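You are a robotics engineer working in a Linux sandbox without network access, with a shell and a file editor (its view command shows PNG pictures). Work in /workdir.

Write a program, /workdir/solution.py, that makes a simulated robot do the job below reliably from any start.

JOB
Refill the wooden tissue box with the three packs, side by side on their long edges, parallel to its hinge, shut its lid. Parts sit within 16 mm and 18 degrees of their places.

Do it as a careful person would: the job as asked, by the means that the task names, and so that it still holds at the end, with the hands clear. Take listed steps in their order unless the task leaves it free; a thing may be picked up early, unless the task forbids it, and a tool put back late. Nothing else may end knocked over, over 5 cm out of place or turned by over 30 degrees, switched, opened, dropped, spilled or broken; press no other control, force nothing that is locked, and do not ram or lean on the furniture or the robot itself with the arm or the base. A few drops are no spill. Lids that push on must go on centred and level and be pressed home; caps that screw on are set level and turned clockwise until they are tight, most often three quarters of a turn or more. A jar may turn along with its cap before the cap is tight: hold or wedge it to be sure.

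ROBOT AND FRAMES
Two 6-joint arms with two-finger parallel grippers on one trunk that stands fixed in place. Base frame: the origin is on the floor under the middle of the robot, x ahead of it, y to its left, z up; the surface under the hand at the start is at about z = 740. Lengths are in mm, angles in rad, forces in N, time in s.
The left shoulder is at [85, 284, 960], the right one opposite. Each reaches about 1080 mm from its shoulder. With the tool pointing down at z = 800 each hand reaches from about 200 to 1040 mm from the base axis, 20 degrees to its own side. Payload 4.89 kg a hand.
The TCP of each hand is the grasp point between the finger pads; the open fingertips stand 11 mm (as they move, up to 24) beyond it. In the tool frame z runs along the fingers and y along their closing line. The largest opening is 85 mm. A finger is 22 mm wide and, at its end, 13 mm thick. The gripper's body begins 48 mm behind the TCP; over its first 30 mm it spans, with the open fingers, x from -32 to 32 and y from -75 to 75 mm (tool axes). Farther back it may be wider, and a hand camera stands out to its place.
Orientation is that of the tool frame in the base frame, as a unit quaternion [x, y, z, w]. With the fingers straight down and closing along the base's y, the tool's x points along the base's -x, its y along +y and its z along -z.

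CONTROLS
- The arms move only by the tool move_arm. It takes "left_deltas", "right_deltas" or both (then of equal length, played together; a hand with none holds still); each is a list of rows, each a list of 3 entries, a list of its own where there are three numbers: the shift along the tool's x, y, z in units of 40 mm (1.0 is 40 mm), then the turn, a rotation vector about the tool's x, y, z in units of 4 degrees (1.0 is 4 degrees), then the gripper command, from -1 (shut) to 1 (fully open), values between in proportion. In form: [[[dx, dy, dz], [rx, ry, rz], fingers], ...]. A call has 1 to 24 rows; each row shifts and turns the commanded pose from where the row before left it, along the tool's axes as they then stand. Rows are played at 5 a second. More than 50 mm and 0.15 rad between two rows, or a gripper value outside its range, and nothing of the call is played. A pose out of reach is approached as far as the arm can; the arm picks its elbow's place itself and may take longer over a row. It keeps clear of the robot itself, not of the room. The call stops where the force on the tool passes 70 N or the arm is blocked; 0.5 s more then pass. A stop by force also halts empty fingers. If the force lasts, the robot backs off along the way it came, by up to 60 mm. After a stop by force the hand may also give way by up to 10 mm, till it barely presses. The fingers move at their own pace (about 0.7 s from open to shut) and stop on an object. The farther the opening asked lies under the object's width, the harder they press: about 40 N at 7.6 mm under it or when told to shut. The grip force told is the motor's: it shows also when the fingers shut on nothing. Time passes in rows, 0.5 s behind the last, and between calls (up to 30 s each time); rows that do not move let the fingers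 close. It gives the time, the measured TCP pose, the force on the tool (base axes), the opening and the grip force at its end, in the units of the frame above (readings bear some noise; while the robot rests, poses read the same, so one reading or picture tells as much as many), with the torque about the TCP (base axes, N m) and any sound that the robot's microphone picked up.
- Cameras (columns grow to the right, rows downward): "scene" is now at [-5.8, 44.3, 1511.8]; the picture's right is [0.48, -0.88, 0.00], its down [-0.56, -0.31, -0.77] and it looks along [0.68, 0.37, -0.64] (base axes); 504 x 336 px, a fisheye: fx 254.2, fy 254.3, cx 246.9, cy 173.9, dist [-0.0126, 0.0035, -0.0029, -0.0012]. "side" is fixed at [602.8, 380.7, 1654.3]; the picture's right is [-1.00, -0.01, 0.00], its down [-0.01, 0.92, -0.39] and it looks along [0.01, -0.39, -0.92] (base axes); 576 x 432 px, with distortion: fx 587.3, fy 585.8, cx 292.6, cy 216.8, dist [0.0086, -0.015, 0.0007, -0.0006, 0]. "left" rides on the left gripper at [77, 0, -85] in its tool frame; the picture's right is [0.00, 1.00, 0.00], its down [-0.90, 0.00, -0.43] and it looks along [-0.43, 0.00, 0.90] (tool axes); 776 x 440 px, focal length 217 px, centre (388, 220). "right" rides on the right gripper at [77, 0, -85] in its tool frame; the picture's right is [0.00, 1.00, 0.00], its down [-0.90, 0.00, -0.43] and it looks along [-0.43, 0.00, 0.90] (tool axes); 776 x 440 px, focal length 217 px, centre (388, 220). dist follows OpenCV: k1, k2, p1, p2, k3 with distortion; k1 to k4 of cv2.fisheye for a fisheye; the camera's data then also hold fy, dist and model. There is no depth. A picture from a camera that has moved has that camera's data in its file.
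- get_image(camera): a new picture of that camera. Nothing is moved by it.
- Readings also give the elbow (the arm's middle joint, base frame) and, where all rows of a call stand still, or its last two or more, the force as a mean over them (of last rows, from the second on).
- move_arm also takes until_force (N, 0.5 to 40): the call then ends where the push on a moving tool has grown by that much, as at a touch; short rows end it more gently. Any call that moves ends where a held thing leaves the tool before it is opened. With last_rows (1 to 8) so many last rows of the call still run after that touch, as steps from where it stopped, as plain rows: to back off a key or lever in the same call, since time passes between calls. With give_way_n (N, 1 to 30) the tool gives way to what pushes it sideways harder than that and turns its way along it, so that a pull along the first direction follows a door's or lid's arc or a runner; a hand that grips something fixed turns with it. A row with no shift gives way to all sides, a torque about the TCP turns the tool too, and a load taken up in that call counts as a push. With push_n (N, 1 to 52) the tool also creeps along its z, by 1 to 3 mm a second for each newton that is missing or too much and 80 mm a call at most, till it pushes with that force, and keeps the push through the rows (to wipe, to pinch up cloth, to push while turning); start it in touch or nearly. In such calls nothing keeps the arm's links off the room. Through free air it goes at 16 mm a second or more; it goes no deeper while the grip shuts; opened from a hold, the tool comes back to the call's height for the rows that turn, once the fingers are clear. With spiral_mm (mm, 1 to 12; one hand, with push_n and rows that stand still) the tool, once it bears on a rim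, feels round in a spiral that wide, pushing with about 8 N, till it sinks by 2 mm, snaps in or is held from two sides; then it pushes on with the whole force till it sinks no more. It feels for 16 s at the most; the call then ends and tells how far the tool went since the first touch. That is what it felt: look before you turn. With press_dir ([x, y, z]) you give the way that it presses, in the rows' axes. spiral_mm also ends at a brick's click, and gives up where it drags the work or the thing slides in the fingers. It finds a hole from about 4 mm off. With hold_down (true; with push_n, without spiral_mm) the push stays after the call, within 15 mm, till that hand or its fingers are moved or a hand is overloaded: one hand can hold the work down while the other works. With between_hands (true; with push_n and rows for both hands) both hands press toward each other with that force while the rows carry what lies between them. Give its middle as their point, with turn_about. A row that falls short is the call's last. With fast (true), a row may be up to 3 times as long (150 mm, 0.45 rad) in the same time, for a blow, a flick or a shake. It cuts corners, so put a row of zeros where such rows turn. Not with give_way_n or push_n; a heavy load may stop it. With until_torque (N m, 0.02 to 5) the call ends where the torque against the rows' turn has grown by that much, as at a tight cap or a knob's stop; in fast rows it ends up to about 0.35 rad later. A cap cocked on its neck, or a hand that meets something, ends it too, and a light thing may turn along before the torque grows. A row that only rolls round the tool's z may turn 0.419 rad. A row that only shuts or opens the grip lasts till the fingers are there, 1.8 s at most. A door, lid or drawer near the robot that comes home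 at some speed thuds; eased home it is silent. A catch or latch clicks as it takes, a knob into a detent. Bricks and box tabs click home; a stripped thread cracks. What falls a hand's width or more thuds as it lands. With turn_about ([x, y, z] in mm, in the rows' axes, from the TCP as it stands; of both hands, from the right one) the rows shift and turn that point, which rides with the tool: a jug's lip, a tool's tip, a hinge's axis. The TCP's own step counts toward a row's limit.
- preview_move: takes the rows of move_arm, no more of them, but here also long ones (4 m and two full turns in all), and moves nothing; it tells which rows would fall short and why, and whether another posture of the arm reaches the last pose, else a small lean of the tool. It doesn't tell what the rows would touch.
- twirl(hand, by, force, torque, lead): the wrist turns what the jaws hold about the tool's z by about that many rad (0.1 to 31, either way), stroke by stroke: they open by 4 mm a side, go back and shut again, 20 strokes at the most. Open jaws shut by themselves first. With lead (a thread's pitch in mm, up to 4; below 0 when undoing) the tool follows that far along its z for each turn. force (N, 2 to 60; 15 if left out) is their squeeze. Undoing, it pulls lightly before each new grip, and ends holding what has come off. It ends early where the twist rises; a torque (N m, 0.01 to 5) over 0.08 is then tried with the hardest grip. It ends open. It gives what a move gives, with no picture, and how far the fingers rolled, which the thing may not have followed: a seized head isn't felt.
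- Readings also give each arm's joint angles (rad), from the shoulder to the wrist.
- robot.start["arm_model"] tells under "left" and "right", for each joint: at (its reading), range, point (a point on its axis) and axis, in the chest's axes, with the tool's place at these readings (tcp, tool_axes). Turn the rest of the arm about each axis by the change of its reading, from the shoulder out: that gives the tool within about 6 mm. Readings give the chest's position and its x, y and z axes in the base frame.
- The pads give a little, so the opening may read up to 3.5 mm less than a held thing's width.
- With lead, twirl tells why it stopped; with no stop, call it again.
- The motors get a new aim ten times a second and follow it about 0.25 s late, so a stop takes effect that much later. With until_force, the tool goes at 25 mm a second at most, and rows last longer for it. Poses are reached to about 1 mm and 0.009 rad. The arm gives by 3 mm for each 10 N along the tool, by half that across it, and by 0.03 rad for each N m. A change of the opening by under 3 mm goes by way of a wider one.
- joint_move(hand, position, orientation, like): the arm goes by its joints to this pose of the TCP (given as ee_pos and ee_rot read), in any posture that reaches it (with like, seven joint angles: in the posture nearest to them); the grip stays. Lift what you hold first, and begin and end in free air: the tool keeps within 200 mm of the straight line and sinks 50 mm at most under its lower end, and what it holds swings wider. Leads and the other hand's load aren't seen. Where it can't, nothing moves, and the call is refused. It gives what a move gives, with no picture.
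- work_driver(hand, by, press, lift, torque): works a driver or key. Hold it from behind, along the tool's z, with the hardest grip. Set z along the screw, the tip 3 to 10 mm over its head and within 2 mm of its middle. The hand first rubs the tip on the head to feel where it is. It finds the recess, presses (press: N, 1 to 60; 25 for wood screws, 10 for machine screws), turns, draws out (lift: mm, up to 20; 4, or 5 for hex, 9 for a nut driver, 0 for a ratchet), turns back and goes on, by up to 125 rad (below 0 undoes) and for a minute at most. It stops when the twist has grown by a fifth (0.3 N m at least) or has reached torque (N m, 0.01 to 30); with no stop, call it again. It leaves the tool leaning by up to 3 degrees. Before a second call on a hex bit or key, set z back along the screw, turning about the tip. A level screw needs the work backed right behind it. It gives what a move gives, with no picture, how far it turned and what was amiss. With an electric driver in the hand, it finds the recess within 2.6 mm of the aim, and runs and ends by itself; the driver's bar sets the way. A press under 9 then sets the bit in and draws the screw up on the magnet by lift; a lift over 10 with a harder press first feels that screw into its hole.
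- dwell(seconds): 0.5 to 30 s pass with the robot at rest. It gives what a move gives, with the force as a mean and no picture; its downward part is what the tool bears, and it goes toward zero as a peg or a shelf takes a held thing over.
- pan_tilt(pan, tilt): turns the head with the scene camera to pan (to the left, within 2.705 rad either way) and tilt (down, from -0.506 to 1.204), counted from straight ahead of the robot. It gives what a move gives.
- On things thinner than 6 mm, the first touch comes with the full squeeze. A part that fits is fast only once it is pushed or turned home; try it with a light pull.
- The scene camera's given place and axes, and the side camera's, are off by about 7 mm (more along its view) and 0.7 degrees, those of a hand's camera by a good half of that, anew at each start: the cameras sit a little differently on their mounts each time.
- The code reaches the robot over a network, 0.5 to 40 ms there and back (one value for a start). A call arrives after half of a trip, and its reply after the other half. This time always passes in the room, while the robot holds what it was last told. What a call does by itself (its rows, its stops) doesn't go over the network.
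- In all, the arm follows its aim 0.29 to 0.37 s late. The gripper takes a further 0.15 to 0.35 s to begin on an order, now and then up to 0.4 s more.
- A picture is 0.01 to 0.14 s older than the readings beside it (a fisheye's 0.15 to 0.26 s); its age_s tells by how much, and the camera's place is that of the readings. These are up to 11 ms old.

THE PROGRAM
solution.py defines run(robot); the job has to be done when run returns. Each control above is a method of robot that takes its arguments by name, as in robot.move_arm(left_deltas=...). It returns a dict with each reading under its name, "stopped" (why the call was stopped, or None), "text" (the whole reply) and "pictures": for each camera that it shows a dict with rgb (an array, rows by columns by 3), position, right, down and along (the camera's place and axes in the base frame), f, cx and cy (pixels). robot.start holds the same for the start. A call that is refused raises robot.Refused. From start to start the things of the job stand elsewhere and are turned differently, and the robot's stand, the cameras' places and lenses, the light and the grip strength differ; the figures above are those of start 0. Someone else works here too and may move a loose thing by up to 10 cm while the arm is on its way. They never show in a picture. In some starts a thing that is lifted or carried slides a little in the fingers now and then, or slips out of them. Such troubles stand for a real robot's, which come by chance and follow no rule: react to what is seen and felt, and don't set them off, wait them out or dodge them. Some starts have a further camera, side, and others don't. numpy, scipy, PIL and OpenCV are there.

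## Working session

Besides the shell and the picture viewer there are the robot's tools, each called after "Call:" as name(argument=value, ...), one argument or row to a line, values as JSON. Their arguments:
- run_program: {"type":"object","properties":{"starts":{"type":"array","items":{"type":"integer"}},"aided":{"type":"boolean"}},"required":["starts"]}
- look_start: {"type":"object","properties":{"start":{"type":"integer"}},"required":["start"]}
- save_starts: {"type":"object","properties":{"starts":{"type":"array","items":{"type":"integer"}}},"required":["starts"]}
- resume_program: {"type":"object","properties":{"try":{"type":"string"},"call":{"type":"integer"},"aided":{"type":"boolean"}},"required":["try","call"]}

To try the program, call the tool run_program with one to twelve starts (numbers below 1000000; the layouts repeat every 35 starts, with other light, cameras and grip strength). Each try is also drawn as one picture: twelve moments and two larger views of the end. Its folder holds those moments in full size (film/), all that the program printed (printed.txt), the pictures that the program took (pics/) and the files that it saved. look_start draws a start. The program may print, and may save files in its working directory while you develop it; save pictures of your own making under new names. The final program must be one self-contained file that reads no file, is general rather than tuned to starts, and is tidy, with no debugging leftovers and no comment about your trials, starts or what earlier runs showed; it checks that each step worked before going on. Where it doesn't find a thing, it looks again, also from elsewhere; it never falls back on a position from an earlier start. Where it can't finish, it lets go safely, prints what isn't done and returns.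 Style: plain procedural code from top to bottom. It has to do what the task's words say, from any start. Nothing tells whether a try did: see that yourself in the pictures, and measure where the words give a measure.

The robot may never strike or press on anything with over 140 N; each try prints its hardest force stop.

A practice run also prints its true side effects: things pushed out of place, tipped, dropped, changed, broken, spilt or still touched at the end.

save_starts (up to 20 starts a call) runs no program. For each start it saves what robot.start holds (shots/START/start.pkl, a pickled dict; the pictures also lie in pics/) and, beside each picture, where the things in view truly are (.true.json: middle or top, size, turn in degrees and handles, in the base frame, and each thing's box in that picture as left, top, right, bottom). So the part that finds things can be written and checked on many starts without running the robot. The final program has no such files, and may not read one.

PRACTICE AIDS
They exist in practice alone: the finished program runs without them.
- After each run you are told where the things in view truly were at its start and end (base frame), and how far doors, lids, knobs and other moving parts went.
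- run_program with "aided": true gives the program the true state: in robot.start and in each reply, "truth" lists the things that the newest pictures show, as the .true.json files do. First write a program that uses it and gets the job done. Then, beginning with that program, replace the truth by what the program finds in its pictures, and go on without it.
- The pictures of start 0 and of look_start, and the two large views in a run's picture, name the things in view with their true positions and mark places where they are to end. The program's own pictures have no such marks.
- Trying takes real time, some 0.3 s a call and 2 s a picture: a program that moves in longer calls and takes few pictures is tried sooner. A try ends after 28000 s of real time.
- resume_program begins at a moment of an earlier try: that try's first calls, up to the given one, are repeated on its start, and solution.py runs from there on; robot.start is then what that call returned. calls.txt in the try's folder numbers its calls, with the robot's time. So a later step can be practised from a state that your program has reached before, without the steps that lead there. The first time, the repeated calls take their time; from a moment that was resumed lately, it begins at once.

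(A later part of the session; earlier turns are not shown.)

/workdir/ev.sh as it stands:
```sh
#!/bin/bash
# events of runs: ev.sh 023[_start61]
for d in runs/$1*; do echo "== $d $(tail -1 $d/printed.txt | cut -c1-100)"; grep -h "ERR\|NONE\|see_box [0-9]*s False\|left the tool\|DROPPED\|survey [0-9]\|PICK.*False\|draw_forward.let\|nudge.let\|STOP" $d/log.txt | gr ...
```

```bash
cd /workdir && H=14 ./ev.sh 025
```

```text
== runs/025_start60 Done: the three packs are in the box and its lid is shut.
 85.2 r carry_to_box.travel [ 836 -182 925] e1.3 o22.8/0.0 F1.1 in(-1,-19,781,0) SLIP
 DROPPED in(1,-17,782,1) p(777,207,780,-114) p(855,5,776,2)
 142.4 r stow [ 834 -181 842] e25.4 o21.1/1.0 F6.3 in(-0,-14,782,0,t3) STOP
 DROPPED in(-0,8,782,0,t1) p(777,207,780,-114) p(855,5,776,2)
 DROPPED in(-1,31,781,1) p(777,207,780,-114) in(-0,-1,782,1)
== runs/025_start62 Done: the three packs are in the box and its lid is shut.
 DROPPED p(657,-84,776,70) in(-0,28,781,0) p(947,-124,776,-120)
 v17 survey 7s True (724,-279,832,-7) lid 104.0 in (0,29,-51,1,h73) e1.5 loose (947,-124,777,61,h73) (656,-85,778,71,h73)
 DROPPED in(0,4,781,-1) in(0,36,781,-1) in(-1,-33,781,-1)
== runs/025_start65 Not done: 0 of 3 packs are in place and the job is not finished: no further pack could be found and 
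 DROPPED p(764,139,780,-84) in(-1,18,761,0,t90) p(983,-29,776,103)
 v16 survey 7s True (706,-195,832,2) lid 104.0 in (-2,17,-72,-0,h32) e0.9 loose (764,138,781,-84,h73) (982,-30,777,-76,h73)
 v19 survey 7s True (706,-195,832,2) lid 104.0 in (-2,17,-72,0,h32) e0.7 loose (764,139,781,-84,h73) (983,-30,777,-77,h73)
== runs/025_start66 Done: the three packs are in the box and its lid is shut.
 DROPPED in(1,-20,781,1) p(787,165,780,78) p(940,31,776,127)
 DROPPED in(0,28,781,1) in(1,-20,781,0) p(940,31,776,127)
 DROPPED in(1,35,781,1) in(2,3,781,0) in(3,-34,781,0)
== runs/025_start67 Done: the three packs are in the box and its lid is shut.
 DROPPED p(743,-113,776,-165) in(-2,-17,782,0,t1) p(965,-124,776,92)
 113.4 r stow [ 748 -237 837] e6.4 o32.3/28.4 F0.4 in(1,14,785,0,t16) STOP
 PICK right (743,-113,777,15,h73) False
 DROPPED p(879,-31,776,-110) in(1,35,781,0) in(-1,3,781,0)
 v25 survey 5s True (746,-238,832,3) lid 104.0 in (-1,5,-51,0,h73) (1,37,-51,0,h73) e1.9 loose (879,-32,775,70,h73)
== runs/025_start68 Not done: 2 of 3 packs are in place and the job is not finished: no further pack could be found and 
 DROPPED in(-0,17,784,0,t13) p(812,165,780,-95) p(878,160,780,-95)
 DROPPED in(0,26,781,0) in(1,-19,781,0) p(878,160,780,-95)
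 161.6 r draw_forward [ 827 -110 835] e24.2 o69.1/0.5 F0.8 in(0,26,781,0) in(1,-19,781,0) STOP
 166.2 r draw_forward.let_go [ 827 -110 905] e3.4 o45.0/0.0 F0.4 in(0,24,781,-2) in(2,-33,781,0) 
 200.5 r draw_forward.let_go [ 826 -109 889] e2.0 o45.6/0.1 F0.8 in(1,25,781,-2) in(2,-42,781,0) 
 v22 survey 5s True (846,-147,832,2) lid 104.0 in (1,-41,-51,0,h73) (-0,25,-51,-2,h73) e0.6 loose (877,159,781,85,h73)
 v25 survey 5s True (846,-147,832,2) lid 104.0 in (2,-42,-51,0,h73) (0,25,-51,-2,h73) e0.7 loose (877,159,780,85,h73)
== runs/025_start69 Not done: 2 of 3 packs are in place and the job is not finished: no further pack could be found and 
 v6 survey 15s True (786,-217,832,2) lid 0 in e2.7 loose (737,-70,779,-19,h73) (971,1,779,-50,h73) (784,64,779,87,h73)
 DROPPED in(1,-19,781,0) p(786,64,780,-93) p(974,1,776,-51)
 104.2 r stow [ 782 -203 839] e19.1 o31.9/25.6 F1.7 in(0,-9,783,0,t4) STOP
 DROPPED in(0,-7,781,0) p(780,-117,776,-142) p(974,1,776,-51)
 v21 survey 12s True (788,-216,832,2) lid 104.0 in (0,-6,-51,-1,h73) e1.4 loose (778,-117,779,39,h73) (971,1,780,-49,h73)
 DROPPED in(0,-7,781,0) in(-3,-40,781,1) p(974,1,776,-51)
 v31 survey 8s True (788,-216,832,2) lid 104.0 in (-3,-41,-51,1,h73) (-3,-2,-57,0,t4,h73) e1.3 loose (971,1,779,-50,h73)
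 v36 survey 7s True (788,-215,832,2) lid 104.0 in (-3,-41,-51,1,h73) (0,-5,-51,-0,h73) e1.5 loose (971,1,780,-49,h73)
== runs/025_start70 Done: the three packs are in the box and its lid is shut.
 DROPPED p(602,142,756,70,t90) p(768,177,780,-85) p(834,184,780,-85)
 v12 survey 9s True (704,-26,832,-3) lid 104.0 in e1.2 loose (601,142,757,69,h32) (833,184,780,-85,h73) (768,178,780,-85,h73)
 DROPPED p(602,142,756,70,t90) in(-1,-20,781,1) p(834,184,780,-85)
 DROPPED p(602,142,756,70,t90) in(-1,-18,781,0) p(834,184,780,-85)
 PICK right (600,142,754,70,h32) False
 v32 see_load 1s (-20,-1,26,1,t39,h32) overlap 20.3 e5.3 ERR
 357.1 r lower_onto [ 709 -190 827] e14.5 o73.2/17.5 F2.8 in(0,36,781,-1) in(-0,4,781,-1) STOP
 PICK right (702,-187,795,60,h106) False
 395.2 r lower_onto [ 664 -199 802] e12.8 o32.0/21.5 F0.9 in(0,36,781,-1) in(-0,4,781,-1) STOP
```

```bash
cd /workdir && ls && cat build.sh && wc -l src/*.py && cat src/core.py
```

```text
__pycache__
build.sh
cal.pkl
cal2.pkl
calfit.py
calfit2.py
e1.py
edit.py
ev.sh
exp.sh
keep_018.py
last.sh
layouts.py
lg.sh
lib.py
log.txt
mont.py
off.py
pics
runs
sheet.py
shots
sm.sh
solution.py
src
start0
t1.py
t10.py
t11.py
t12.py
t13.py
t14.py
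t15.py
t2.py
t3.py
t4.py
t5.py
t6.py
t7.py
t8.py
t9.py
t_reach.py
tab.py
vis.py
#!/bin/bash
cd /workdir
case $1 in
 final) cat src/core.py src/see.py src/job.py > solution.py;;
 dev) cat src/core.py src/see.py src/job.py src/dev.py > solution.py;;
 stub) cat src/core.py src/stub.py src/job.py src/dev.py > solution.py;;
esac
python3 -m py_compile solution.py && wc -l solution.py
   260 src/core.py
    68 src/dev.py
   485 src/job.py
   432 src/job_019.py
   351 src/job_old.py
   454 src/see.py
   446 src/see_023.py
    58 src/stub.py
     8 src/x_drag.py
    12 src/x_drag2.py
    16 src/x_drop.py
     8 src/x_force.py
  2598 total
"""Open the tissue box, stand the three packs in it along the hinge, and shut it.

Poses are 4x4 matrices in the base frame. A block is a pose whose axes are scaled by its half sizes.
The box frame lies in the middle of the box's top: x along the hinge, y toward the hinge, z up.
"""
import itertools

import cv2
import numpy as np
from scipy.spatial import cKDTree
from scipy.spatial.transform import Rotation

TABLE = 740.0
BOX_HEIGHT = 92.0
BOX_FLOOR = -87.5                       # this and the next two are in the box frame
FRONT_RIM = -6.0
INNER_FRONT = -57.5
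STRIP = 41.7                            # wood between the lid's front edge and its hole
LID_LENGTH = 115.9                      # from the hinge to the lid's front edge
LID_OPEN = 104.0
PACK = np.array([53.0, 16.0, 36.5])     # half sizes of a pack on its long edge
BAND = 13.0                             # half the width of its green band
GRIP_DEPTH = 22.0
SQUEEZE = 9.0                           # how far under a pack's width the fingers are sent
FINE = 1.0                              # the finest blur, in mm, at which pictures are compared with models
OUTLINE = np.array([                    # straight edges of one half of the open gripper, in the tool frame
    [12.8, -70.7, -64.9, 12.9, -73.3, -43.4], [-10.4, -61.6, -41.8, -11.2, -60.2, -55.5],
    [18.0, -29.5, -68.6, 18.2, -37.8, -58.8], [-10.0, -42.55, 7.6, -10.1, -42.55, -25.0],
    [11.0, -47.8, 6.6, 11.0, -43.4, 6.6], [8.3, -55.3, -23.1, 7.7, -55.7, -3.3],
    [11.0, -14.4, -50.1, 11.0, -8.1, -50.1], [11.1, -5.5, -50.8, 11.0, -0.7, -52.1],
    [8.1, -66.7, -35.3, 8.0, -61.3, -33.2], [17.6, -31.9, -47.7, 17.9, -22.2, -59.1]]).reshape(-1, 2, 3)
SIDE = {"left": 1, "right": -1}
DOWN = np.diag([-1.0, 1.0, -1.0, 1.0])
HALF_TURN = np.diag([-1.0, -1.0, 1.0, 1.0])
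STILL = [0.0, 0.0, 0.0]

now = {}                                # the robot, its last reply and what is known of the scene


# ---------------------------------------------------------------- geometry

def unit(vector):
    return vector / (np.linalg.norm(vector, axis=-1, keepdims=True) + 1e-12)


def shift(x, y, z):
    pose = np.eye(4)
    pose[:3, 3] = x, y, z
    return pose


def turn(x, y, z):
    """The pose turned by a rotation vector in degrees."""
    pose = np.eye(4)
    pose[:3, :3] = Rotation.from_rotvec(np.radians([x, y, z])).as_matrix()
    return pose


def span(x0, x1, y0, y1, z0, z1):
    half = np.abs([x1 - x0, y1 - y0, z1 - z0]) / 2
    return shift((x0 + x1) / 2, (y0 + y1) / 2, (z0 + z1) / 2) @ np.diag([*half, 1])


def sizes(block):
    return np.linalg.norm(block[:3, :3], axis=0)


def frame_of(block):
    return block / [*sizes(block), 1]


def upright(block):
    """The same block with z as its most upward axis and y as the shorter of the other two."""
    half, axes = sizes(block), frame_of(block)[:3, :3]
    z = int(np.argmax(np.abs(axes[2])))
    y, x = sorted({0, 1, 2} - {z}, key=lambda i: half[i])
    up = axes[:, z] * np.sign(axes[2, z])
    result = block.copy()
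    result[:3, :3] = np.column_stack([np.cross(axes[:, y], up), axes[:, y], up]) * half[[x, y, z]]
    return result


def distance(first, second):
    return float(np.linalg.norm(first[:3, 3] - second[:3, 3]))


def clearances(blocks, others):
    """The clearance of each block from each of the others; negative where they overlap."""
    a, b = np.broadcast_arrays(np.array(blocks)[:, None, :3], np.array(others)[None, :, :3])
    edges_a, edges_b = a[..., :3].swapaxes(-1, -2), b[..., :3].swapaxes(-1, -2)
    crossed = np.cross(edges_a[..., None, :], edges_b[..., None, :, :]).reshape(*a.shape[:2], 9, 3)
    axes = unit(np.concatenate([edges_a, edges_b, crossed + 1e-6], axis=2))
    apart = np.abs(axes @ (a - b)[..., 3:])[..., 0]
    return (apart - np.abs(axes @ a[..., :3]).sum(-1) - np.abs(axes @ b[..., :3]).sum(-1)).max(-1)


def gap(blocks, others):
    return float(clearances(blocks, others).min()) if len(blocks) and len(others) else np.inf


def hinge(angle):
    return shift(0, 52.4, -3) @ turn(-angle, 0, 0)


def box_blocks(box, angle):
    """Front, back and side walls, floor and lid."""
    return list(box @ np.array([span(-59, 59, -63.5, -57.5, -92, -6), span(-59, 59, 57.5, 63.5, -92, 0),
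                                span(-65, -59, -63.5, 63.5, -92, 0), span(59, 65, -63.5, 63.5, -92, 0),
                                span(-59, 59, -57.5, 57.5, -92, BOX_FLOOR),
                                hinge(angle) @ span(-58.2, 58.2, -LID_LENGTH, 3.4, -3, 3)]))


def tip(opening):
    """How far the fingertips stand beyond the TCP."""
    return np.sqrt(57.15 ** 2 - (opening / 2 - 6.2) ** 2) - 33.15


def gripper_blocks(tool, opening):
    pad, end = opening / 2, tip(opening)
    parts = [span(-22, 22, -45, 45, -58, -48), span(-38, 38, -45, 45, -240, -58), span(-55, 95, -40, 40, -240, -75)]
    for s in (1, -1):
        parts += [span(-11, 11, s * pad, s * (pad + 14), end - 14, end),
                  span(-13, 13, s * pad, s * (pad + 20), end - 28, end - 14),
                  span(-15, 15, s * pad, s * (pad + 31), end - 60, end - 28),
                  span(-13.5, 13.5, s * 45, s * 76, -96, -36)]
    return list(tool @ np.array(parts))


# ---------------------------------------------------------------- arms

def reading(hand, name):
    return now["reply"][f"{hand}_{name}"]


def tool_pose(hand):
    pose = shift(*reading(hand, "ee_pos"))
    pose[:3, :3] = Rotation.from_quat(reading(hand, "ee_rot")).as_matrix()
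    return pose


def arm_layout(hand, place, pointing):
    """The last arm link's direction, and by how much the arm could stretch further."""
    wrist = place - 242 * pointing - [60, 420 * SIDE[hand], 960]
    heading = np.arctan2(wrist[1], wrist[0]) + SIDE[hand] * np.arcsin(134 / max(134, np.hypot(*wrist[:2])))
    across = np.array([-np.sin(heading), np.cos(heading), 0])
    link = unit(np.cross(pointing, across))
    return link, 817 - np.linalg.norm(wrist - 100 * link - across * (wrist @ across))


def spare_reach(hand, tool):
    """What is left of the reach, short of the nearly straight arm."""
    return arm_layout(hand, tool[:3, 3], tool[:3, 2])[1] - 8


def wrist_roll(hand, tool):
    link = arm_layout(hand, tool[:3, 3], tool[:3, 2])[0]
    return np.degrees(np.arctan2(link @ tool[:3, 1], -link @ tool[:3, 0]))


def within_reach(hand, tool, pivot=0.0):
    """The pose, leaned away from the arm's base about a point on its axis as far as the reach demands."""
    centre = (tool @ [0, 0, pivot, 1])[:3]
    outward = unit(centre[:2] - [60, 420 * SIDE[hand]])
    for lean in range(46):
        leaned = shift(*centre) @ turn(lean * outward[1], -lean * outward[0], 0) @ shift(*-centre) @ tool
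        if spare_reach(hand, leaned) >= 0:
            break
    return leaned


def poses_between(hand, start, goal, step):
    """Poses along the straight way, with the wrist turning inside its range."""
    rolls = wrist_roll(hand, start), wrist_roll(hand, goal)
    swing = np.degrees(np.arccos(np.clip(start[:3, 2] @ goal[:3, 2], -1, 1)))
    count = int(max(distance(start, goal) / step, (abs(rolls[1] - rolls[0]) + swing) / 6.5)) + 1
    while True:
        poses = [start]
        for part in np.linspace(0, 1, count + 1)[1:]:
            pose = start + part * (goal - start)
            pointing = unit(pose[:3, 2])
            link = arm_layout(hand, pose[:3, 3], pointing)[0]
            pose[:3, :3] = np.column_stack([-link, np.cross(link, pointing), pointing])
            poses.append(pose @ turn(0, 0, rolls[0] + part * (rolls[1] - rolls[0])))
        if all(np.trace(a[:3, :3].T @ b[:3, :3]) > 1 + 2 * np.cos(0.14) for a, b in zip(poses, poses[1:])):
            return poses[1:]
        count += 1


def move(hand, goals, opening, step=40.0, rest=2, **options):
    """Take the tool through the goals. Returns False if the robot stopped on the way."""
    poses = [tool_pose(hand)]
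    for goal in goals:
        poses += poses_between(hand, poses[-1], goal, step)
    fingers = float(np.clip(opening / 42.5 - 1, -1, 1))
    rows = []
    for before, after in zip(poses, poses[1:]):
        change = np.linalg.inv(before) @ after
        spin = Rotation.from_matrix(change[:3, :3]).as_rotvec(degrees=True)
        rows.append([(change[:3, 3] / 40).tolist(), (spin / 4).tolist(), fingers])
    rows += [[STILL, STILL, fingers]] * rest
    for first in range(0, len(rows), 24):
        now["reply"] = now["robot"].move_arm(**{f"{hand}_deltas": rows[first:first + 24]}, **options)
        if now["reply"]["stopped"]:
            return False
    return True


def set_fingers(hand, opening):
    move(hand, [], opening, rest=6)


def known_packs():
    return now["packs"] + [now["box"] @ pack for pack in now["stowed"]]


def obstacles(without=None):
    if now["box"] is None:
        return []
    packs = [pack for pack in known_packs() if without is None or distance(pack, without) > 1]
    return packs + box_blocks(now["box"], now["lid"])


def raised(hand, tool, height):
    return within_reach(hand, shift(0, 0, max(0, height - tool[2, 3])) @ tool)


def travel(hand, goal, opening, load=None):
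    """Go up, across at the lowest clear height, and down to the goal. The load is a block in the tool frame."""
    start = tool_pose(hand)
    in_the_way = obstacles() + [span(0, 2000, -1000, 1000, TABLE, TABLE + BOX_HEIGHT)]
    sideways = unit(np.cross(goal[:3, 3] - start[:3, 3], [0, 0, 1]))
    for height, swerve in itertools.product(np.arange(max(start[2, 3], goal[2, 3]), 1200, 15), (0, 70, -70, 140, -140)):
        way = [raised(hand, start, height), raised(hand, goal, height)]
        if swerve:
            direct = poses_between(hand, *way, 25)
            way.insert(1, shift(*swerve * sideways) @ direct[len(direct) // 2])
            if not 700 < way[1][0, 3] < 950 or spare_reach(hand, way[1]) < 0:
                continue
        poses = way[:1] + [pose for leg in zip(way, way[1:]) for pose in poses_between(hand, *leg, 25)]
        swept = [block for pose in poses for block in gripper_blocks(pose, opening) + ([] if load is None else [pose @ load])]
        if height > 1045 or gap(swept, in_the_way) > 12:
            break
    return move(hand, way + [goal], opening)


def let_go(hand, opening, lift=60):
    set_fingers(hand, opening)
    move(hand, [raised(hand, tool_pose(hand), min(tool_pose(hand)[2, 3] + lift, 1040))], opening, step=15)


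def park(hand):
    travel(hand, shift(520, 520 * SIDE[hand], 1030) @ DOWN, 85)


def use(hand):
    """Give the hand the table to itself."""
    other, = set(SIDE) - {hand}
    if abs(tool_pose(other)[1, 3]) < 480:
        park(other)
    return hand
```

```bash
cd /workdir && cat src/job.py
```

```text
# ---------------------------------------------------------------- the lid

def at_lid_edge(angle, lean, opening, depth, inward=0.0):
    """Tool pose in the box frame: the front pad at the lid's front edge, its tip that deep beyond it."""
    corner = hinge(angle) @ [0, -LID_LENGTH, -3, 1]
    return (shift(*corner[:3]) @ shift(0, inward, 0) @ turn(-lean, 0, 0) @ DOWN
            @ shift(0, opening / 2, depth - tip(opening)))


def lid_tool(hand, *edge):
    """The same pose in the base frame, the hand the way round that suits its wrist."""
    flip = HALF_TURN if abs(wrist_roll(hand, now["box"] @ DOWN)) > 90 else np.eye(4)
    return within_reach(hand, now["box"] @ at_lid_edge(*edge) @ flip, pivot=5)


def box_stayed(before):
    return distance(before, now["box"]) < 12 and before[:3, 0] @ now["box"][:3, 0] > 0.98


def approach_box(hand, *edge):
    """Bring the empty hand to a pose over the box and measure the box from there, following it if it has moved."""
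    for _ in range(4):
        before = now["box"]
        arrived = travel(use(hand), lid_tool(hand, *edge), edge[2])
        if not see_box(hand):
            if not survey():
                return False
        elif arrived and box_stayed(before):
            return True
    return False


def inspect_box(hand):
    return approach_box(hand, 0, 0, 60, -130, -25)


def straddle_strip(hand, depth):
    """One finger goes before the shut lid, the other into its hole."""
    return (approach_box(hand, 0, 8, 56, -55, -7) and now["lid"] < 60
            and move(hand, [lid_tool(hand, 0, 8, 56, -14, -7)], 56, step=15)
            and move(hand, [lid_tool(hand, 0, 8, 56, depth, -7)], 56, step=5, until_force=4))


def pinch_lightly(hand):
    """Hold the strip so lightly that it swivels between the pads and the box stays down. Returns the opening."""
    opening = STRIP - 1.15
    for _ in range(12):
        set_fingers(hand, opening)
        move(hand, [], opening, rest=4)
        force = reading(hand, "gripper_force")
        if 1.5 <= force <= 4.3:
            return opening
        opening += np.clip((force - 3) / 9, -0.3, 0.6)
        set_fingers(hand, 50)
    return None


def slide_box(hand, by):
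    """Slide the shut box over the table by the strip of its lid, and keep count of how far it went."""
    if straddle_strip(hand, -1):
        before = now["box"]
        move(hand, [within_reach(hand, shift(*by) @ tool_pose(hand), pivot=5)], STRIP + 1, step=3)
        now["box"] = shift(*by) @ before
        let_go(hand, 56)
        see_box(hand)
        now["slid"] += (now["box"] - before)[:3, 3]
    else:
        let_go(hand, 56)


def on_lid_arc(hand, angle):
    return lid_tool(hand, angle, 8, 41, 14, np.clip((angle - 20) * 0.15, 0, 3))


def raise_lid(hand):
    """Lift the shut lid by its strip, then push it on with the front finger."""
    opening = pinch_lightly(hand) if straddle_strip(hand, 14) else None
    if opening is None:
        return let_go(hand, 56)
    for start, end in (0, 12), (12, 36), (36, 63):
        way = [on_lid_arc(hand, angle) for angle in range(start + 3, end + 1, 3)]
        while way and not move(hand, way, opening, rest=0):
            way = way[1 + int(np.argmin([distance(pose, tool_pose(hand)) for pose in way])):]
        now["reply"] = now["robot"].dwell(seconds=1)
        if not -1.45 < reading(hand, "mean force")[2] < 3:      # the box is coming along, or the lid is stuck
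            move(hand, [on_lid_arc(hand, angle) for angle in range(end - 3, -1, -3)], opening)
            return let_go(hand, 56)
    move(hand, [lid_tool(hand, 63, 8, 20, 14, 3)], 20, rest=3)
    move(hand, [lid_tool(hand, a, (102 - a) / 5, 20, 14, 1) for a in range(66, 103, 3)], 20)
    now["lid"] = LID_OPEN
    let_go(hand, 26, 40)


def push_lid_back(hand):
    """Push the standing lid on to its stop."""
    angle = now["lid"]
    travel(hand, lid_tool(hand, angle, 0, 40, -25, -16), 40)
    if move(hand, [lid_tool(hand, angle, 0, 40, 14, -16)], 40, step=6, until_force=3):
        move(hand, [lid_tool(hand, a, 0, 40, 14, -2) for a in np.linspace(angle, LID_OPEN, 6)], 40, step=5)
        move(hand, [lid_tool(hand, LID_OPEN, 0, 40, 14, -10)], 40, step=5)
    let_go(hand, 40, 40)


def lower_lid(hand):
    """Draw the lid over by its top edge and let it down against the front finger."""
    angle = now["lid"]
    travel(hand, lid_tool(hand, angle, 0, 26, -25, -10), 26)
    if move(hand, [lid_tool(hand, angle, 0, 26, 16, -10)], 26, step=6, until_force=3):
        move(hand, [lid_tool(hand, a, 0, 22, 17, -10 + (angle - a) / 5) for a in np.linspace(angle, 62, 14)], 22)
        move(hand, [lid_tool(hand, 60, 0, 56, 15, 0)], 56, step=6)
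        arc = [(a, np.interp(a, [10, 25, 60], [0, -6, 0]), 56, np.interp(a, [0, 20, 60], [3, 9, 14]),
                np.interp(a, [0, 16, 30], [9, 2, 1])) for a in [*range(56, 20, -4), *np.linspace(20, 0, 13)]]
        move(hand, [lid_tool(hand, *edge) for edge in arc], 56, rest=5)
        move(hand, [shift(*-5 * now["box"][:3, 1]) @ tool_pose(hand)], 56, step=2)
        now["lid"] = 0.0
    let_go(hand, 56)


def shut_lid(hand):
    for _ in range(3):
        if now["lid"] > 60:
            lower_lid(use(hand))
        if inspect_box(hand) and now["lid"] < 3:
            return True
    return False


# ---------------------------------------------------------------- the packs

def in_box(middle, bottom):
    """Pack pose in the box frame. Near the hinge it tips forward on its lower edge, to keep the hand off the lid."""
    lean = np.clip((middle + 17) / 2.3, 0, 20)
    return shift(0, middle - PACK[1], bottom) @ turn(lean, 0, 0) @ shift(0, PACK[1], PACK[2])


def reach_at_box(hand, hold=None):
    """The spare reach over all poses in which a pack goes in; hold is the tool in the pack's frame."""
    if hold is None:
        hold = shift(0, 0, PACK[2] - GRIP_DEPTH + tip(2 * PACK[1])) @ DOWN
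    poses = in_box(-34, 8), in_box(-18, 8), in_box(30, -72), in_box(4, -66)
    return min(spare_reach(hand, now["box"] @ pose @ hold) for pose in poses)


def box_hand():
    return max(SIDE, key=lambda hand: min(reach_at_box(hand), 25) + (hand == "right"))


def on_long_edge(pack):
    return np.allclose(sizes(pack), PACK, atol=1)


def seated(pack):
    """Whether a block in the box frame stands on its long edge on the floor, along the hinge."""
    return on_long_edge(pack) and np.abs(np.diag(frame_of(pack))).min() > 0.98 and pack[2, 3] < BOX_FLOOR + PACK[2] + 6


def faces(pack):
    """Where a block in the box frame begins and ends, on the way from the front to the hinge."""
    half = np.abs(pack[1, :3]).sum()
    return pack[1, 3] - half, pack[1, 3] + half


def free_slot():
    """Both ends of the foremost gap that takes a pack and is not too near the lid, or None."""
    ends = [INNER_FRONT, *itertools.chain(*map(faces, now["stowed"])), -INNER_FRONT]
    return next(((front, back) for front, back in zip(ends[::2], ends[1::2])
                 if back - front > 2 * PACK[1] + 3 and front < -5), None)


def entry():
    """Where the next pack goes in: upright and far back if the gap allows, with room for the fingers."""
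    front, back = free_slot()
    play = (back - front) / 2 - PACK[1]
    return np.clip(-19, front + PACK[1] + min(play, 4), back - PACK[1] - min(play, 11))


def grasp_on(pack, offset, pitch, roll, depth):
    """Tool pose that grips the pack across its y, from above."""
    half = sizes(pack)
    back = tip(2 * half[1]) - depth + 8 * abs(np.sin(np.radians(pitch)))
    return frame_of(pack) @ shift(offset, 0, half[2]) @ turn(roll, 0, 0) @ turn(0, pitch, 0) @ shift(0, 0, back) @ DOWN


def best_turn(hand, hold):
    """The pack looks alike after a half turn: the hold, of these two, that suits the arm at the box."""
    def trouble(option):
        wrist = abs(wrist_roll(hand, now["box"] @ option))
        return wrist / 10 + 100 * (wrist > 160) + 20 * max(0, -reach_at_box(hand, option))
    return min((hold, HALF_TURN @ hold), key=trouble)


def grasp_options(pack, for_box):
    """Costs, offsets, pitches, rolls and depths. A fallen pack is taken aslant at one end, to be turned up."""
    if on_long_edge(pack):
        rolls = range(-6, 7, 6) if for_box else range(-24, 25, 6)
        pitches = range(-18, 19, 6) if for_box else range(-30, 31, 6)
        return [(abs(offset) / 8 + abs(pitch) / 4 + abs(roll) / 3 + less, offset, pitch, roll, GRIP_DEPTH - less)
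                for offset, pitch, roll, less in itertools.product(range(-42, 43, 14), pitches, rolls, (0, 8))]
    return [] if for_box else [(abs(pitch - 42) / 6 + abs(roll) / 3, end * (sizes(pack)[0] - 12), end * pitch, roll, 28)
                               for end, pitch, roll in itertools.product((1, -1), range(30, 61, 6), range(-18, 19, 6))]


def plan_grasp(hand, pack, for_box):
    """The cheapest clear grasp as (cost, tool, opening), or None. For the box it must also allow stowing."""
    others, width, best = obstacles(without=pack) + [span(0, 2000, -1000, 1000, 0, TABLE + 2)], 2 * sizes(pack)[1], None
    for cost, offset, pitch, roll, depth in sorted(grasp_options(pack, for_box)):
        if best and cost >= best[0]:
            break
        tool = grasp_on(pack, offset, pitch, roll, depth)
        if spare_reach(hand, shift(0, 0, 20) @ tool) < 0 or any(distance(tool, miss) < 12 for miss in now["misses"]):
            continue
        hold = np.linalg.inv(frame_of(pack)) @ grasp_on(pack, offset, pitch, 0, depth)
        if for_box and max(reach_at_box(hand, hold), reach_at_box(hand, HALF_TURN @ hold)) < -4:
            continue
        for flip, extra in itertools.product((np.eye(4), HALF_TURN), (28, 18, 9)):
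            opening = min(85, width + extra)
            wrist = abs(wrist_roll(hand, tool @ flip))
            swept = (tool, width), (tool, opening), (raised(hand, tool, 890), opening)
            room = gap([block for pose, fingers in swept for block in gripper_blocks(pose @ flip, fingers)], others)
            total = cost + wrist / 60 + (28 - extra) / 6 + 4 * max(0, 4 - room)
            least_room = -5 if over_box(pack) and extra < 10 else 1     # in the box the fingertips may wedge in
            if wrist < 160 and room > least_room and (best is None or total < best[0]):
                best = total, tool @ flip, opening
    return best


def squeeze(load):
    return 2 * sizes(load)[1] - SQUEEZE


def holding(hand, load):
    return -4 < reading(hand, "opening") - 2 * sizes(load)[1] < 9 and reading(hand, "gripper_force") > 8


def overlap(load):
    """How far the fingertips reach down the held pack."""
    return sizes(load)[2] - (np.linalg.inv(frame_of(load)) @ [0, 0, tip(2 * sizes(load)[1]), 1])[2]


def lower_onto(hand, tool, load):
    """Lower the held pack till it touches, at about this tool pose, and let go."""
    move(hand, [shift(0, 0, 35) @ tool], squeeze(load), step=15)
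    move(hand, [shift(0, 0, -12) @ tool], squeeze(load), step=4, until_force=3)
    if holding(hand, load) and not over_box(tool):
        now["packs"].append(upright(tool_pose(hand) @ load))
    let_go(hand, min(85, 2 * sizes(load)[1] + 22), 80)


def pick(hand, pack, for_box):
    """Grip the pack and lift it. Returns it as a block in the tool frame, or None with the hand empty."""
    for attempt in range(5):
        plan = None if pack is None else plan_grasp(hand, pack, for_box)
        if plan is None:
            return None
        _, tool, opening = plan
        above = within_reach(hand, tool @ shift(0, 0, -70))
        if attempt and distance(above, tool_pose(hand)) < 25 and above[:3, 1] @ tool_pose(hand)[:3, 1] > 0.97:
            break
        travel(hand, above, opening)
        pack = see_pack(hand, pack)
    else:
        return None
    move(hand, [tool @ shift(0, 0, -36)], opening, step=15)
    if move(hand, [tool], opening, step=5, until_force=5):
        set_fingers(hand, squeeze(pack))
    if holding(hand, pack):
        now["packs"] = [other for other in now["packs"] if other is not pack]
        now["stowed"] = [other for other in now["stowed"] if distance(now["box"] @ other, pack) > 1]
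        load = np.linalg.inv(tool_pose(hand)) @ pack
        move(hand, [raised(hand, tool_pose(hand), tool[2, 3] + 100)], squeeze(load), step=20)
        if holding(hand, load):
            load = see_load(hand, load)
            if overlap(load) > 9:
                return load
            lower_onto(hand, frame_of(pack) @ np.linalg.inv(frame_of(load)), load)
            return None
    else:
        now["misses"].append(tool)
    let_go(hand, opening)
    return None


def nudge(pack):
    """Push a hemmed-in pack over the table with shut fingers, to free one end. Returns whether there was a way."""
    others, pushes = obstacles(without=pack), []
    heading = np.degrees(np.arctan2(pack[1, 1], pack[0, 1]))
    for hand, quarter, pitch, flip in itertools.product(SIDE, range(4), range(-30, 31, 10), (np.eye(4), HALF_TURN)):
        course = shift(*pack[:2, 3], TABLE + 22) @ turn(0, 0, heading + 90 * quarter)
        half = np.abs(course[:3, 1] @ pack[:3, :3]).sum()
        start, end = (course @ shift(0, y - half - 14, 0) @ turn(0, pitch, 0) @ DOWN @ shift(0, 0, -tip(0)) @ flip
                      for y in (-10, 45))
        way = raised(hand, start, 900), start, end
        if (all(gap(gripper_blocks(pose, 0), others) > 2 and abs(wrist_roll(hand, pose)) < 160 for pose in way)
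                and min(spare_reach(hand, pose) for pose in way) >= 0
                and gap([shift(*45 * course[:3, 1]) @ pack], others) > -3):
            freed = gap([course @ shift(0, half + 45, 0)], others)
            pushes.append((abs(pitch) / 3 + abs(wrist_roll(hand, start)) / 30 - min(freed, 50), hand, way))
    if not pushes:
        return False
    _, hand, (above, start, end) = min(pushes, key=lambda push: push[0])
    if travel(use(hand), above, 0) and move(hand, [start], 0, step=5, until_force=4):
        move(hand, [end], 0, step=5, until_force=4)
        move(hand, [start], 0, step=10)
    let_go(hand, 0, 100)
    now["misses"] = []
    survey()
    return True


def lowest(middle, hold):
    """Tool pose with the pack sunk into the box until the hand comes near something, or the pack near the floor."""
    (front, back), top = free_slot(), BOX_FLOOR + 2 * PACK[2]
    others = [span(-53, 53, INNER_FRONT, front, BOX_FLOOR, top), span(-53, 53, back, -INNER_FRONT, BOX_FLOOR, top),
              *box_blocks(np.eye(4), LID_OPEN + 3)]         # the hand may come close to the lid
    for bottom in np.arange(-30, BOX_FLOOR + 8, -1):
        tool = in_box(middle, bottom) @ hold
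        if gap(gripper_blocks(tool, 2 * PACK[1]) + gripper_blocks(tool, 2 * PACK[1] + 6), others) < 3.5:
            break
    return now["box"] @ tool


def carry_to_box(hand, load):
    """Bring the held pack over the front of the box and measure both. Returns the load, or None if that failed."""
    for rise in 20, 20, 60, 20, 110, 20, 20:
        before, hold = now["box"], best_turn(hand, np.linalg.inv(frame_of(load)))
        above = now["box"] @ in_box(entry(), rise) @ hold
        arrived = travel(hand, within_reach(hand, above, 60), squeeze(load), load)
        if not holding(hand, load):
            return None
        load = see_load(hand, load)
        if see_box(hand, load) and arrived and box_stayed(before) and rise == 20:
            return load
    return None


def stow(hand, load):
    """Put the held pack into the free gap and move it toward the hinge, as far as its turn asks."""
    for _ in range(4 if free_slot() else 0):
        load = carry_to_box(hand, load)
        if load is None or now["lid"] < 99:
            break
        hold = best_turn(hand, np.linalg.inv(frame_of(load)))
        if reach_at_box(hand, hold) < -12:
            break
        inside = lowest(entry(), hold)
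        if move(hand, [now["box"] @ in_box(entry(), 8) @ hold], squeeze(load), step=10):
            move(hand, [inside], squeeze(load), step=5, until_force=4)
        if not holding(hand, load):
            break
        if distance(tool_pose(hand), inside) < 20:
            if len(now["stowed"]) < 2:
                end = 30 if free_slot()[1] > 50 else 4
                way = [lowest(middle, hold) for middle in np.arange(end, entry(), -5)[::-1]]
                move(hand, way, squeeze(load), step=8, until_force=6)
            let_go(hand, 40, 70)
            return True
        move(hand, [raised(hand, tool_pose(hand), now["box"][2, 3] + 100)], squeeze(load), step=15)
    return False


def draw_forward(hand):
    """Pinch the foremost pack against the front wall, so that all the room lies behind it."""
    opening = faces(now["stowed"][0])[1] - INNER_FRONT + 14
    if not 48 < opening < 85 or not on_long_edge(now["stowed"][0]):
        return False
    if (travel(use(hand), lid_tool(hand, 0, 0, opening, -20, -4), opening)
            and move(hand, [lid_tool(hand, 0, 0, opening, 32, -4)], opening, step=5, until_force=4)):
        move(hand, [lid_tool(hand, 0, 0, 38, 32)], 33, step=2, rest=5)
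    let_go(hand, 45, 70)
    return True


def free_spot(hand, load):
    """Tool pose that stands the held pack on a bare, roomy spot which this hand and the one at the box both reach."""
    half, hold, others, partner = sizes(load), np.linalg.inv(frame_of(load)), obstacles(), box_hand()
    poses = spread_over(grid(700, 930, -260, 301, TABLE + half[2], 12), [turn(0, 0, a) for a in range(0, 360, 30)])
    spine = apply(poses, np.linspace(-half * [1, 0, 0], half * [1, 0, 0], 7))
    bare = cKDTree(now["clutter"][:, :2]).query(spine[..., :2])[0].min(1)
    costs = np.interp(bare, [0, 24, 60], [1200, 40, 0]) + np.linalg.norm(poses[:, :3, 3] - tool_pose(hand)[:3, 3], axis=1) / 4
    best = np.inf, None
    for cost, pose in zip(np.sort(costs), poses[np.argsort(costs)]):
        if cost > best[0]:
            break
        tool, next_grasp = pose @ hold, pose @ shift(0, 0, half[2]) @ DOWN
        wrist = abs(wrist_roll(hand, tool))
        reach = min(spare_reach(hand, shift(0, 0, 40) @ tool), spare_reach(partner, shift(0, 0, 30) @ next_grasp) + 15)
        cost += 20 * max(0, -reach) + 20 * max(0, wrist - 150) + wrist / 10
        if cost < best[0]:
            room = gap(gripper_blocks(tool, 85) + gripper_blocks(next_grasp, 60) + [tool @ load], others)
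            best = min(best, (cost + 20 * max(0, 15 - room), tool), key=lambda option: option[0])
    return best[1]


def set_down(hand, load):
    """Stand the held pack on the table; one that was taken lying or on end is turned by a quarter."""
    if not on_long_edge(load):
        load = min((load @ turn(0, angle, 0) for angle in (90, -90)), key=lambda turned: turned[2, 2])
    tool = free_spot(hand, load)
    travel(hand, within_reach(hand, shift(0, 0, 105) @ tool), squeeze(load), load)
    if holding(hand, load):
        lower_onto(hand, tool, load)


def packs_to_move():
    """Packs that lie badly in the box or block its front come first, then those on the table."""
    wrong = [pack for pack in now["stowed"] if not seated(pack)]
    if not wrong and not free_slot():
        wrong = now["stowed"][:1]
    return [now["box"] @ pack for pack in wrong] or now["packs"]


def move_a_pack():
    """Take the handiest pack to the box, or to where it can be taken better. Returns False if none can be moved."""
    packs = packs_to_move()
    plans = [(plan[0] + 30 * (not for_box) + 2 * (hand != box_hand()), index, hand, for_box)
             for index, hand, for_box in itertools.product(range(len(packs)), SIDE, (True, False))
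             if (plan := plan_grasp(hand, packs[index], for_box))]
    if not plans:
        return any(draw_forward(box_hand()) if over_box(pack) else nudge(pack) for pack in packs)
    _, index, hand, for_box = min(plans)
    load = pick(use(hand), packs[index], for_box)
    if load is not None and not (for_box and stow(hand, load)) and holding(hand, load):
        set_down(hand, load)
    return True


# ---------------------------------------------------------------- the job

def refill():
    """Open the box and fill it, looking at it before every step. Returns what went wrong, or None."""
    idle = 0
    for _ in range(25):
        hand = box_hand()
        if not inspect_box(hand):
            return "the tissue box was not found"
        if hand != box_hand():
            continue
        if reach_at_box(hand) < -3:
            if shut_lid(hand):
                slide_box(hand, unit([1, 1, 0] * ([60, 420 * SIDE[hand], 0] - now["box"][:3, 3])) * (5 - reach_at_box(hand)))
        elif now["lid"] < 60:
            raise_lid(hand)
        elif len(now["stowed"]) == 3 and all(map(seated, now["stowed"])):
            return None
        elif now["lid"] < 99:
            push_lid_back(hand)
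        else:
            if idle or len(known_packs()) != 3:
                survey()
            idle = 0 if move_a_pack() else idle + 1
            if idle == 3:
                return "no further pack could be found and gripped"
    return "the lid did not open" if now["lid"] < 99 else "the packs did not go in"


def work():
    """Returns what is not done, or None."""
    for hand in SIDE:
        calibrate(hand)
    if not survey():
        return "the tissue box was not found, so it is not refilled"
    trouble = refill()
    if trouble:
        return f"{sum(map(seated, now['stowed']))} of 3 packs are in place and the job is not finished: {trouble}"
    hand = box_hand()
    if not shut_lid(hand):
        return "the packs are in, but the lid is not shut"
    for _ in range(2):
        if np.linalg.norm(now["slid"]) > 15:
            slide_box(hand, -now["slid"])
    return None


def run(robot):
    now.update(robot=robot, reply=robot.start, mount={hand: np.eye(4) for hand in SIDE}, box=None, lid=0.0,
               packs=[], stowed=[], misses=[], clutter=None, slid=np.zeros(3))
    try:
        missing = work()
        for hand in SIDE:
            park(hand)
    except robot.Refused as refusal:
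        missing = f"the robot refused a move: {refusal}"
    print(f"Not done: {missing}." if missing else "Done: the three packs are in the box and its lid is shut.")
```

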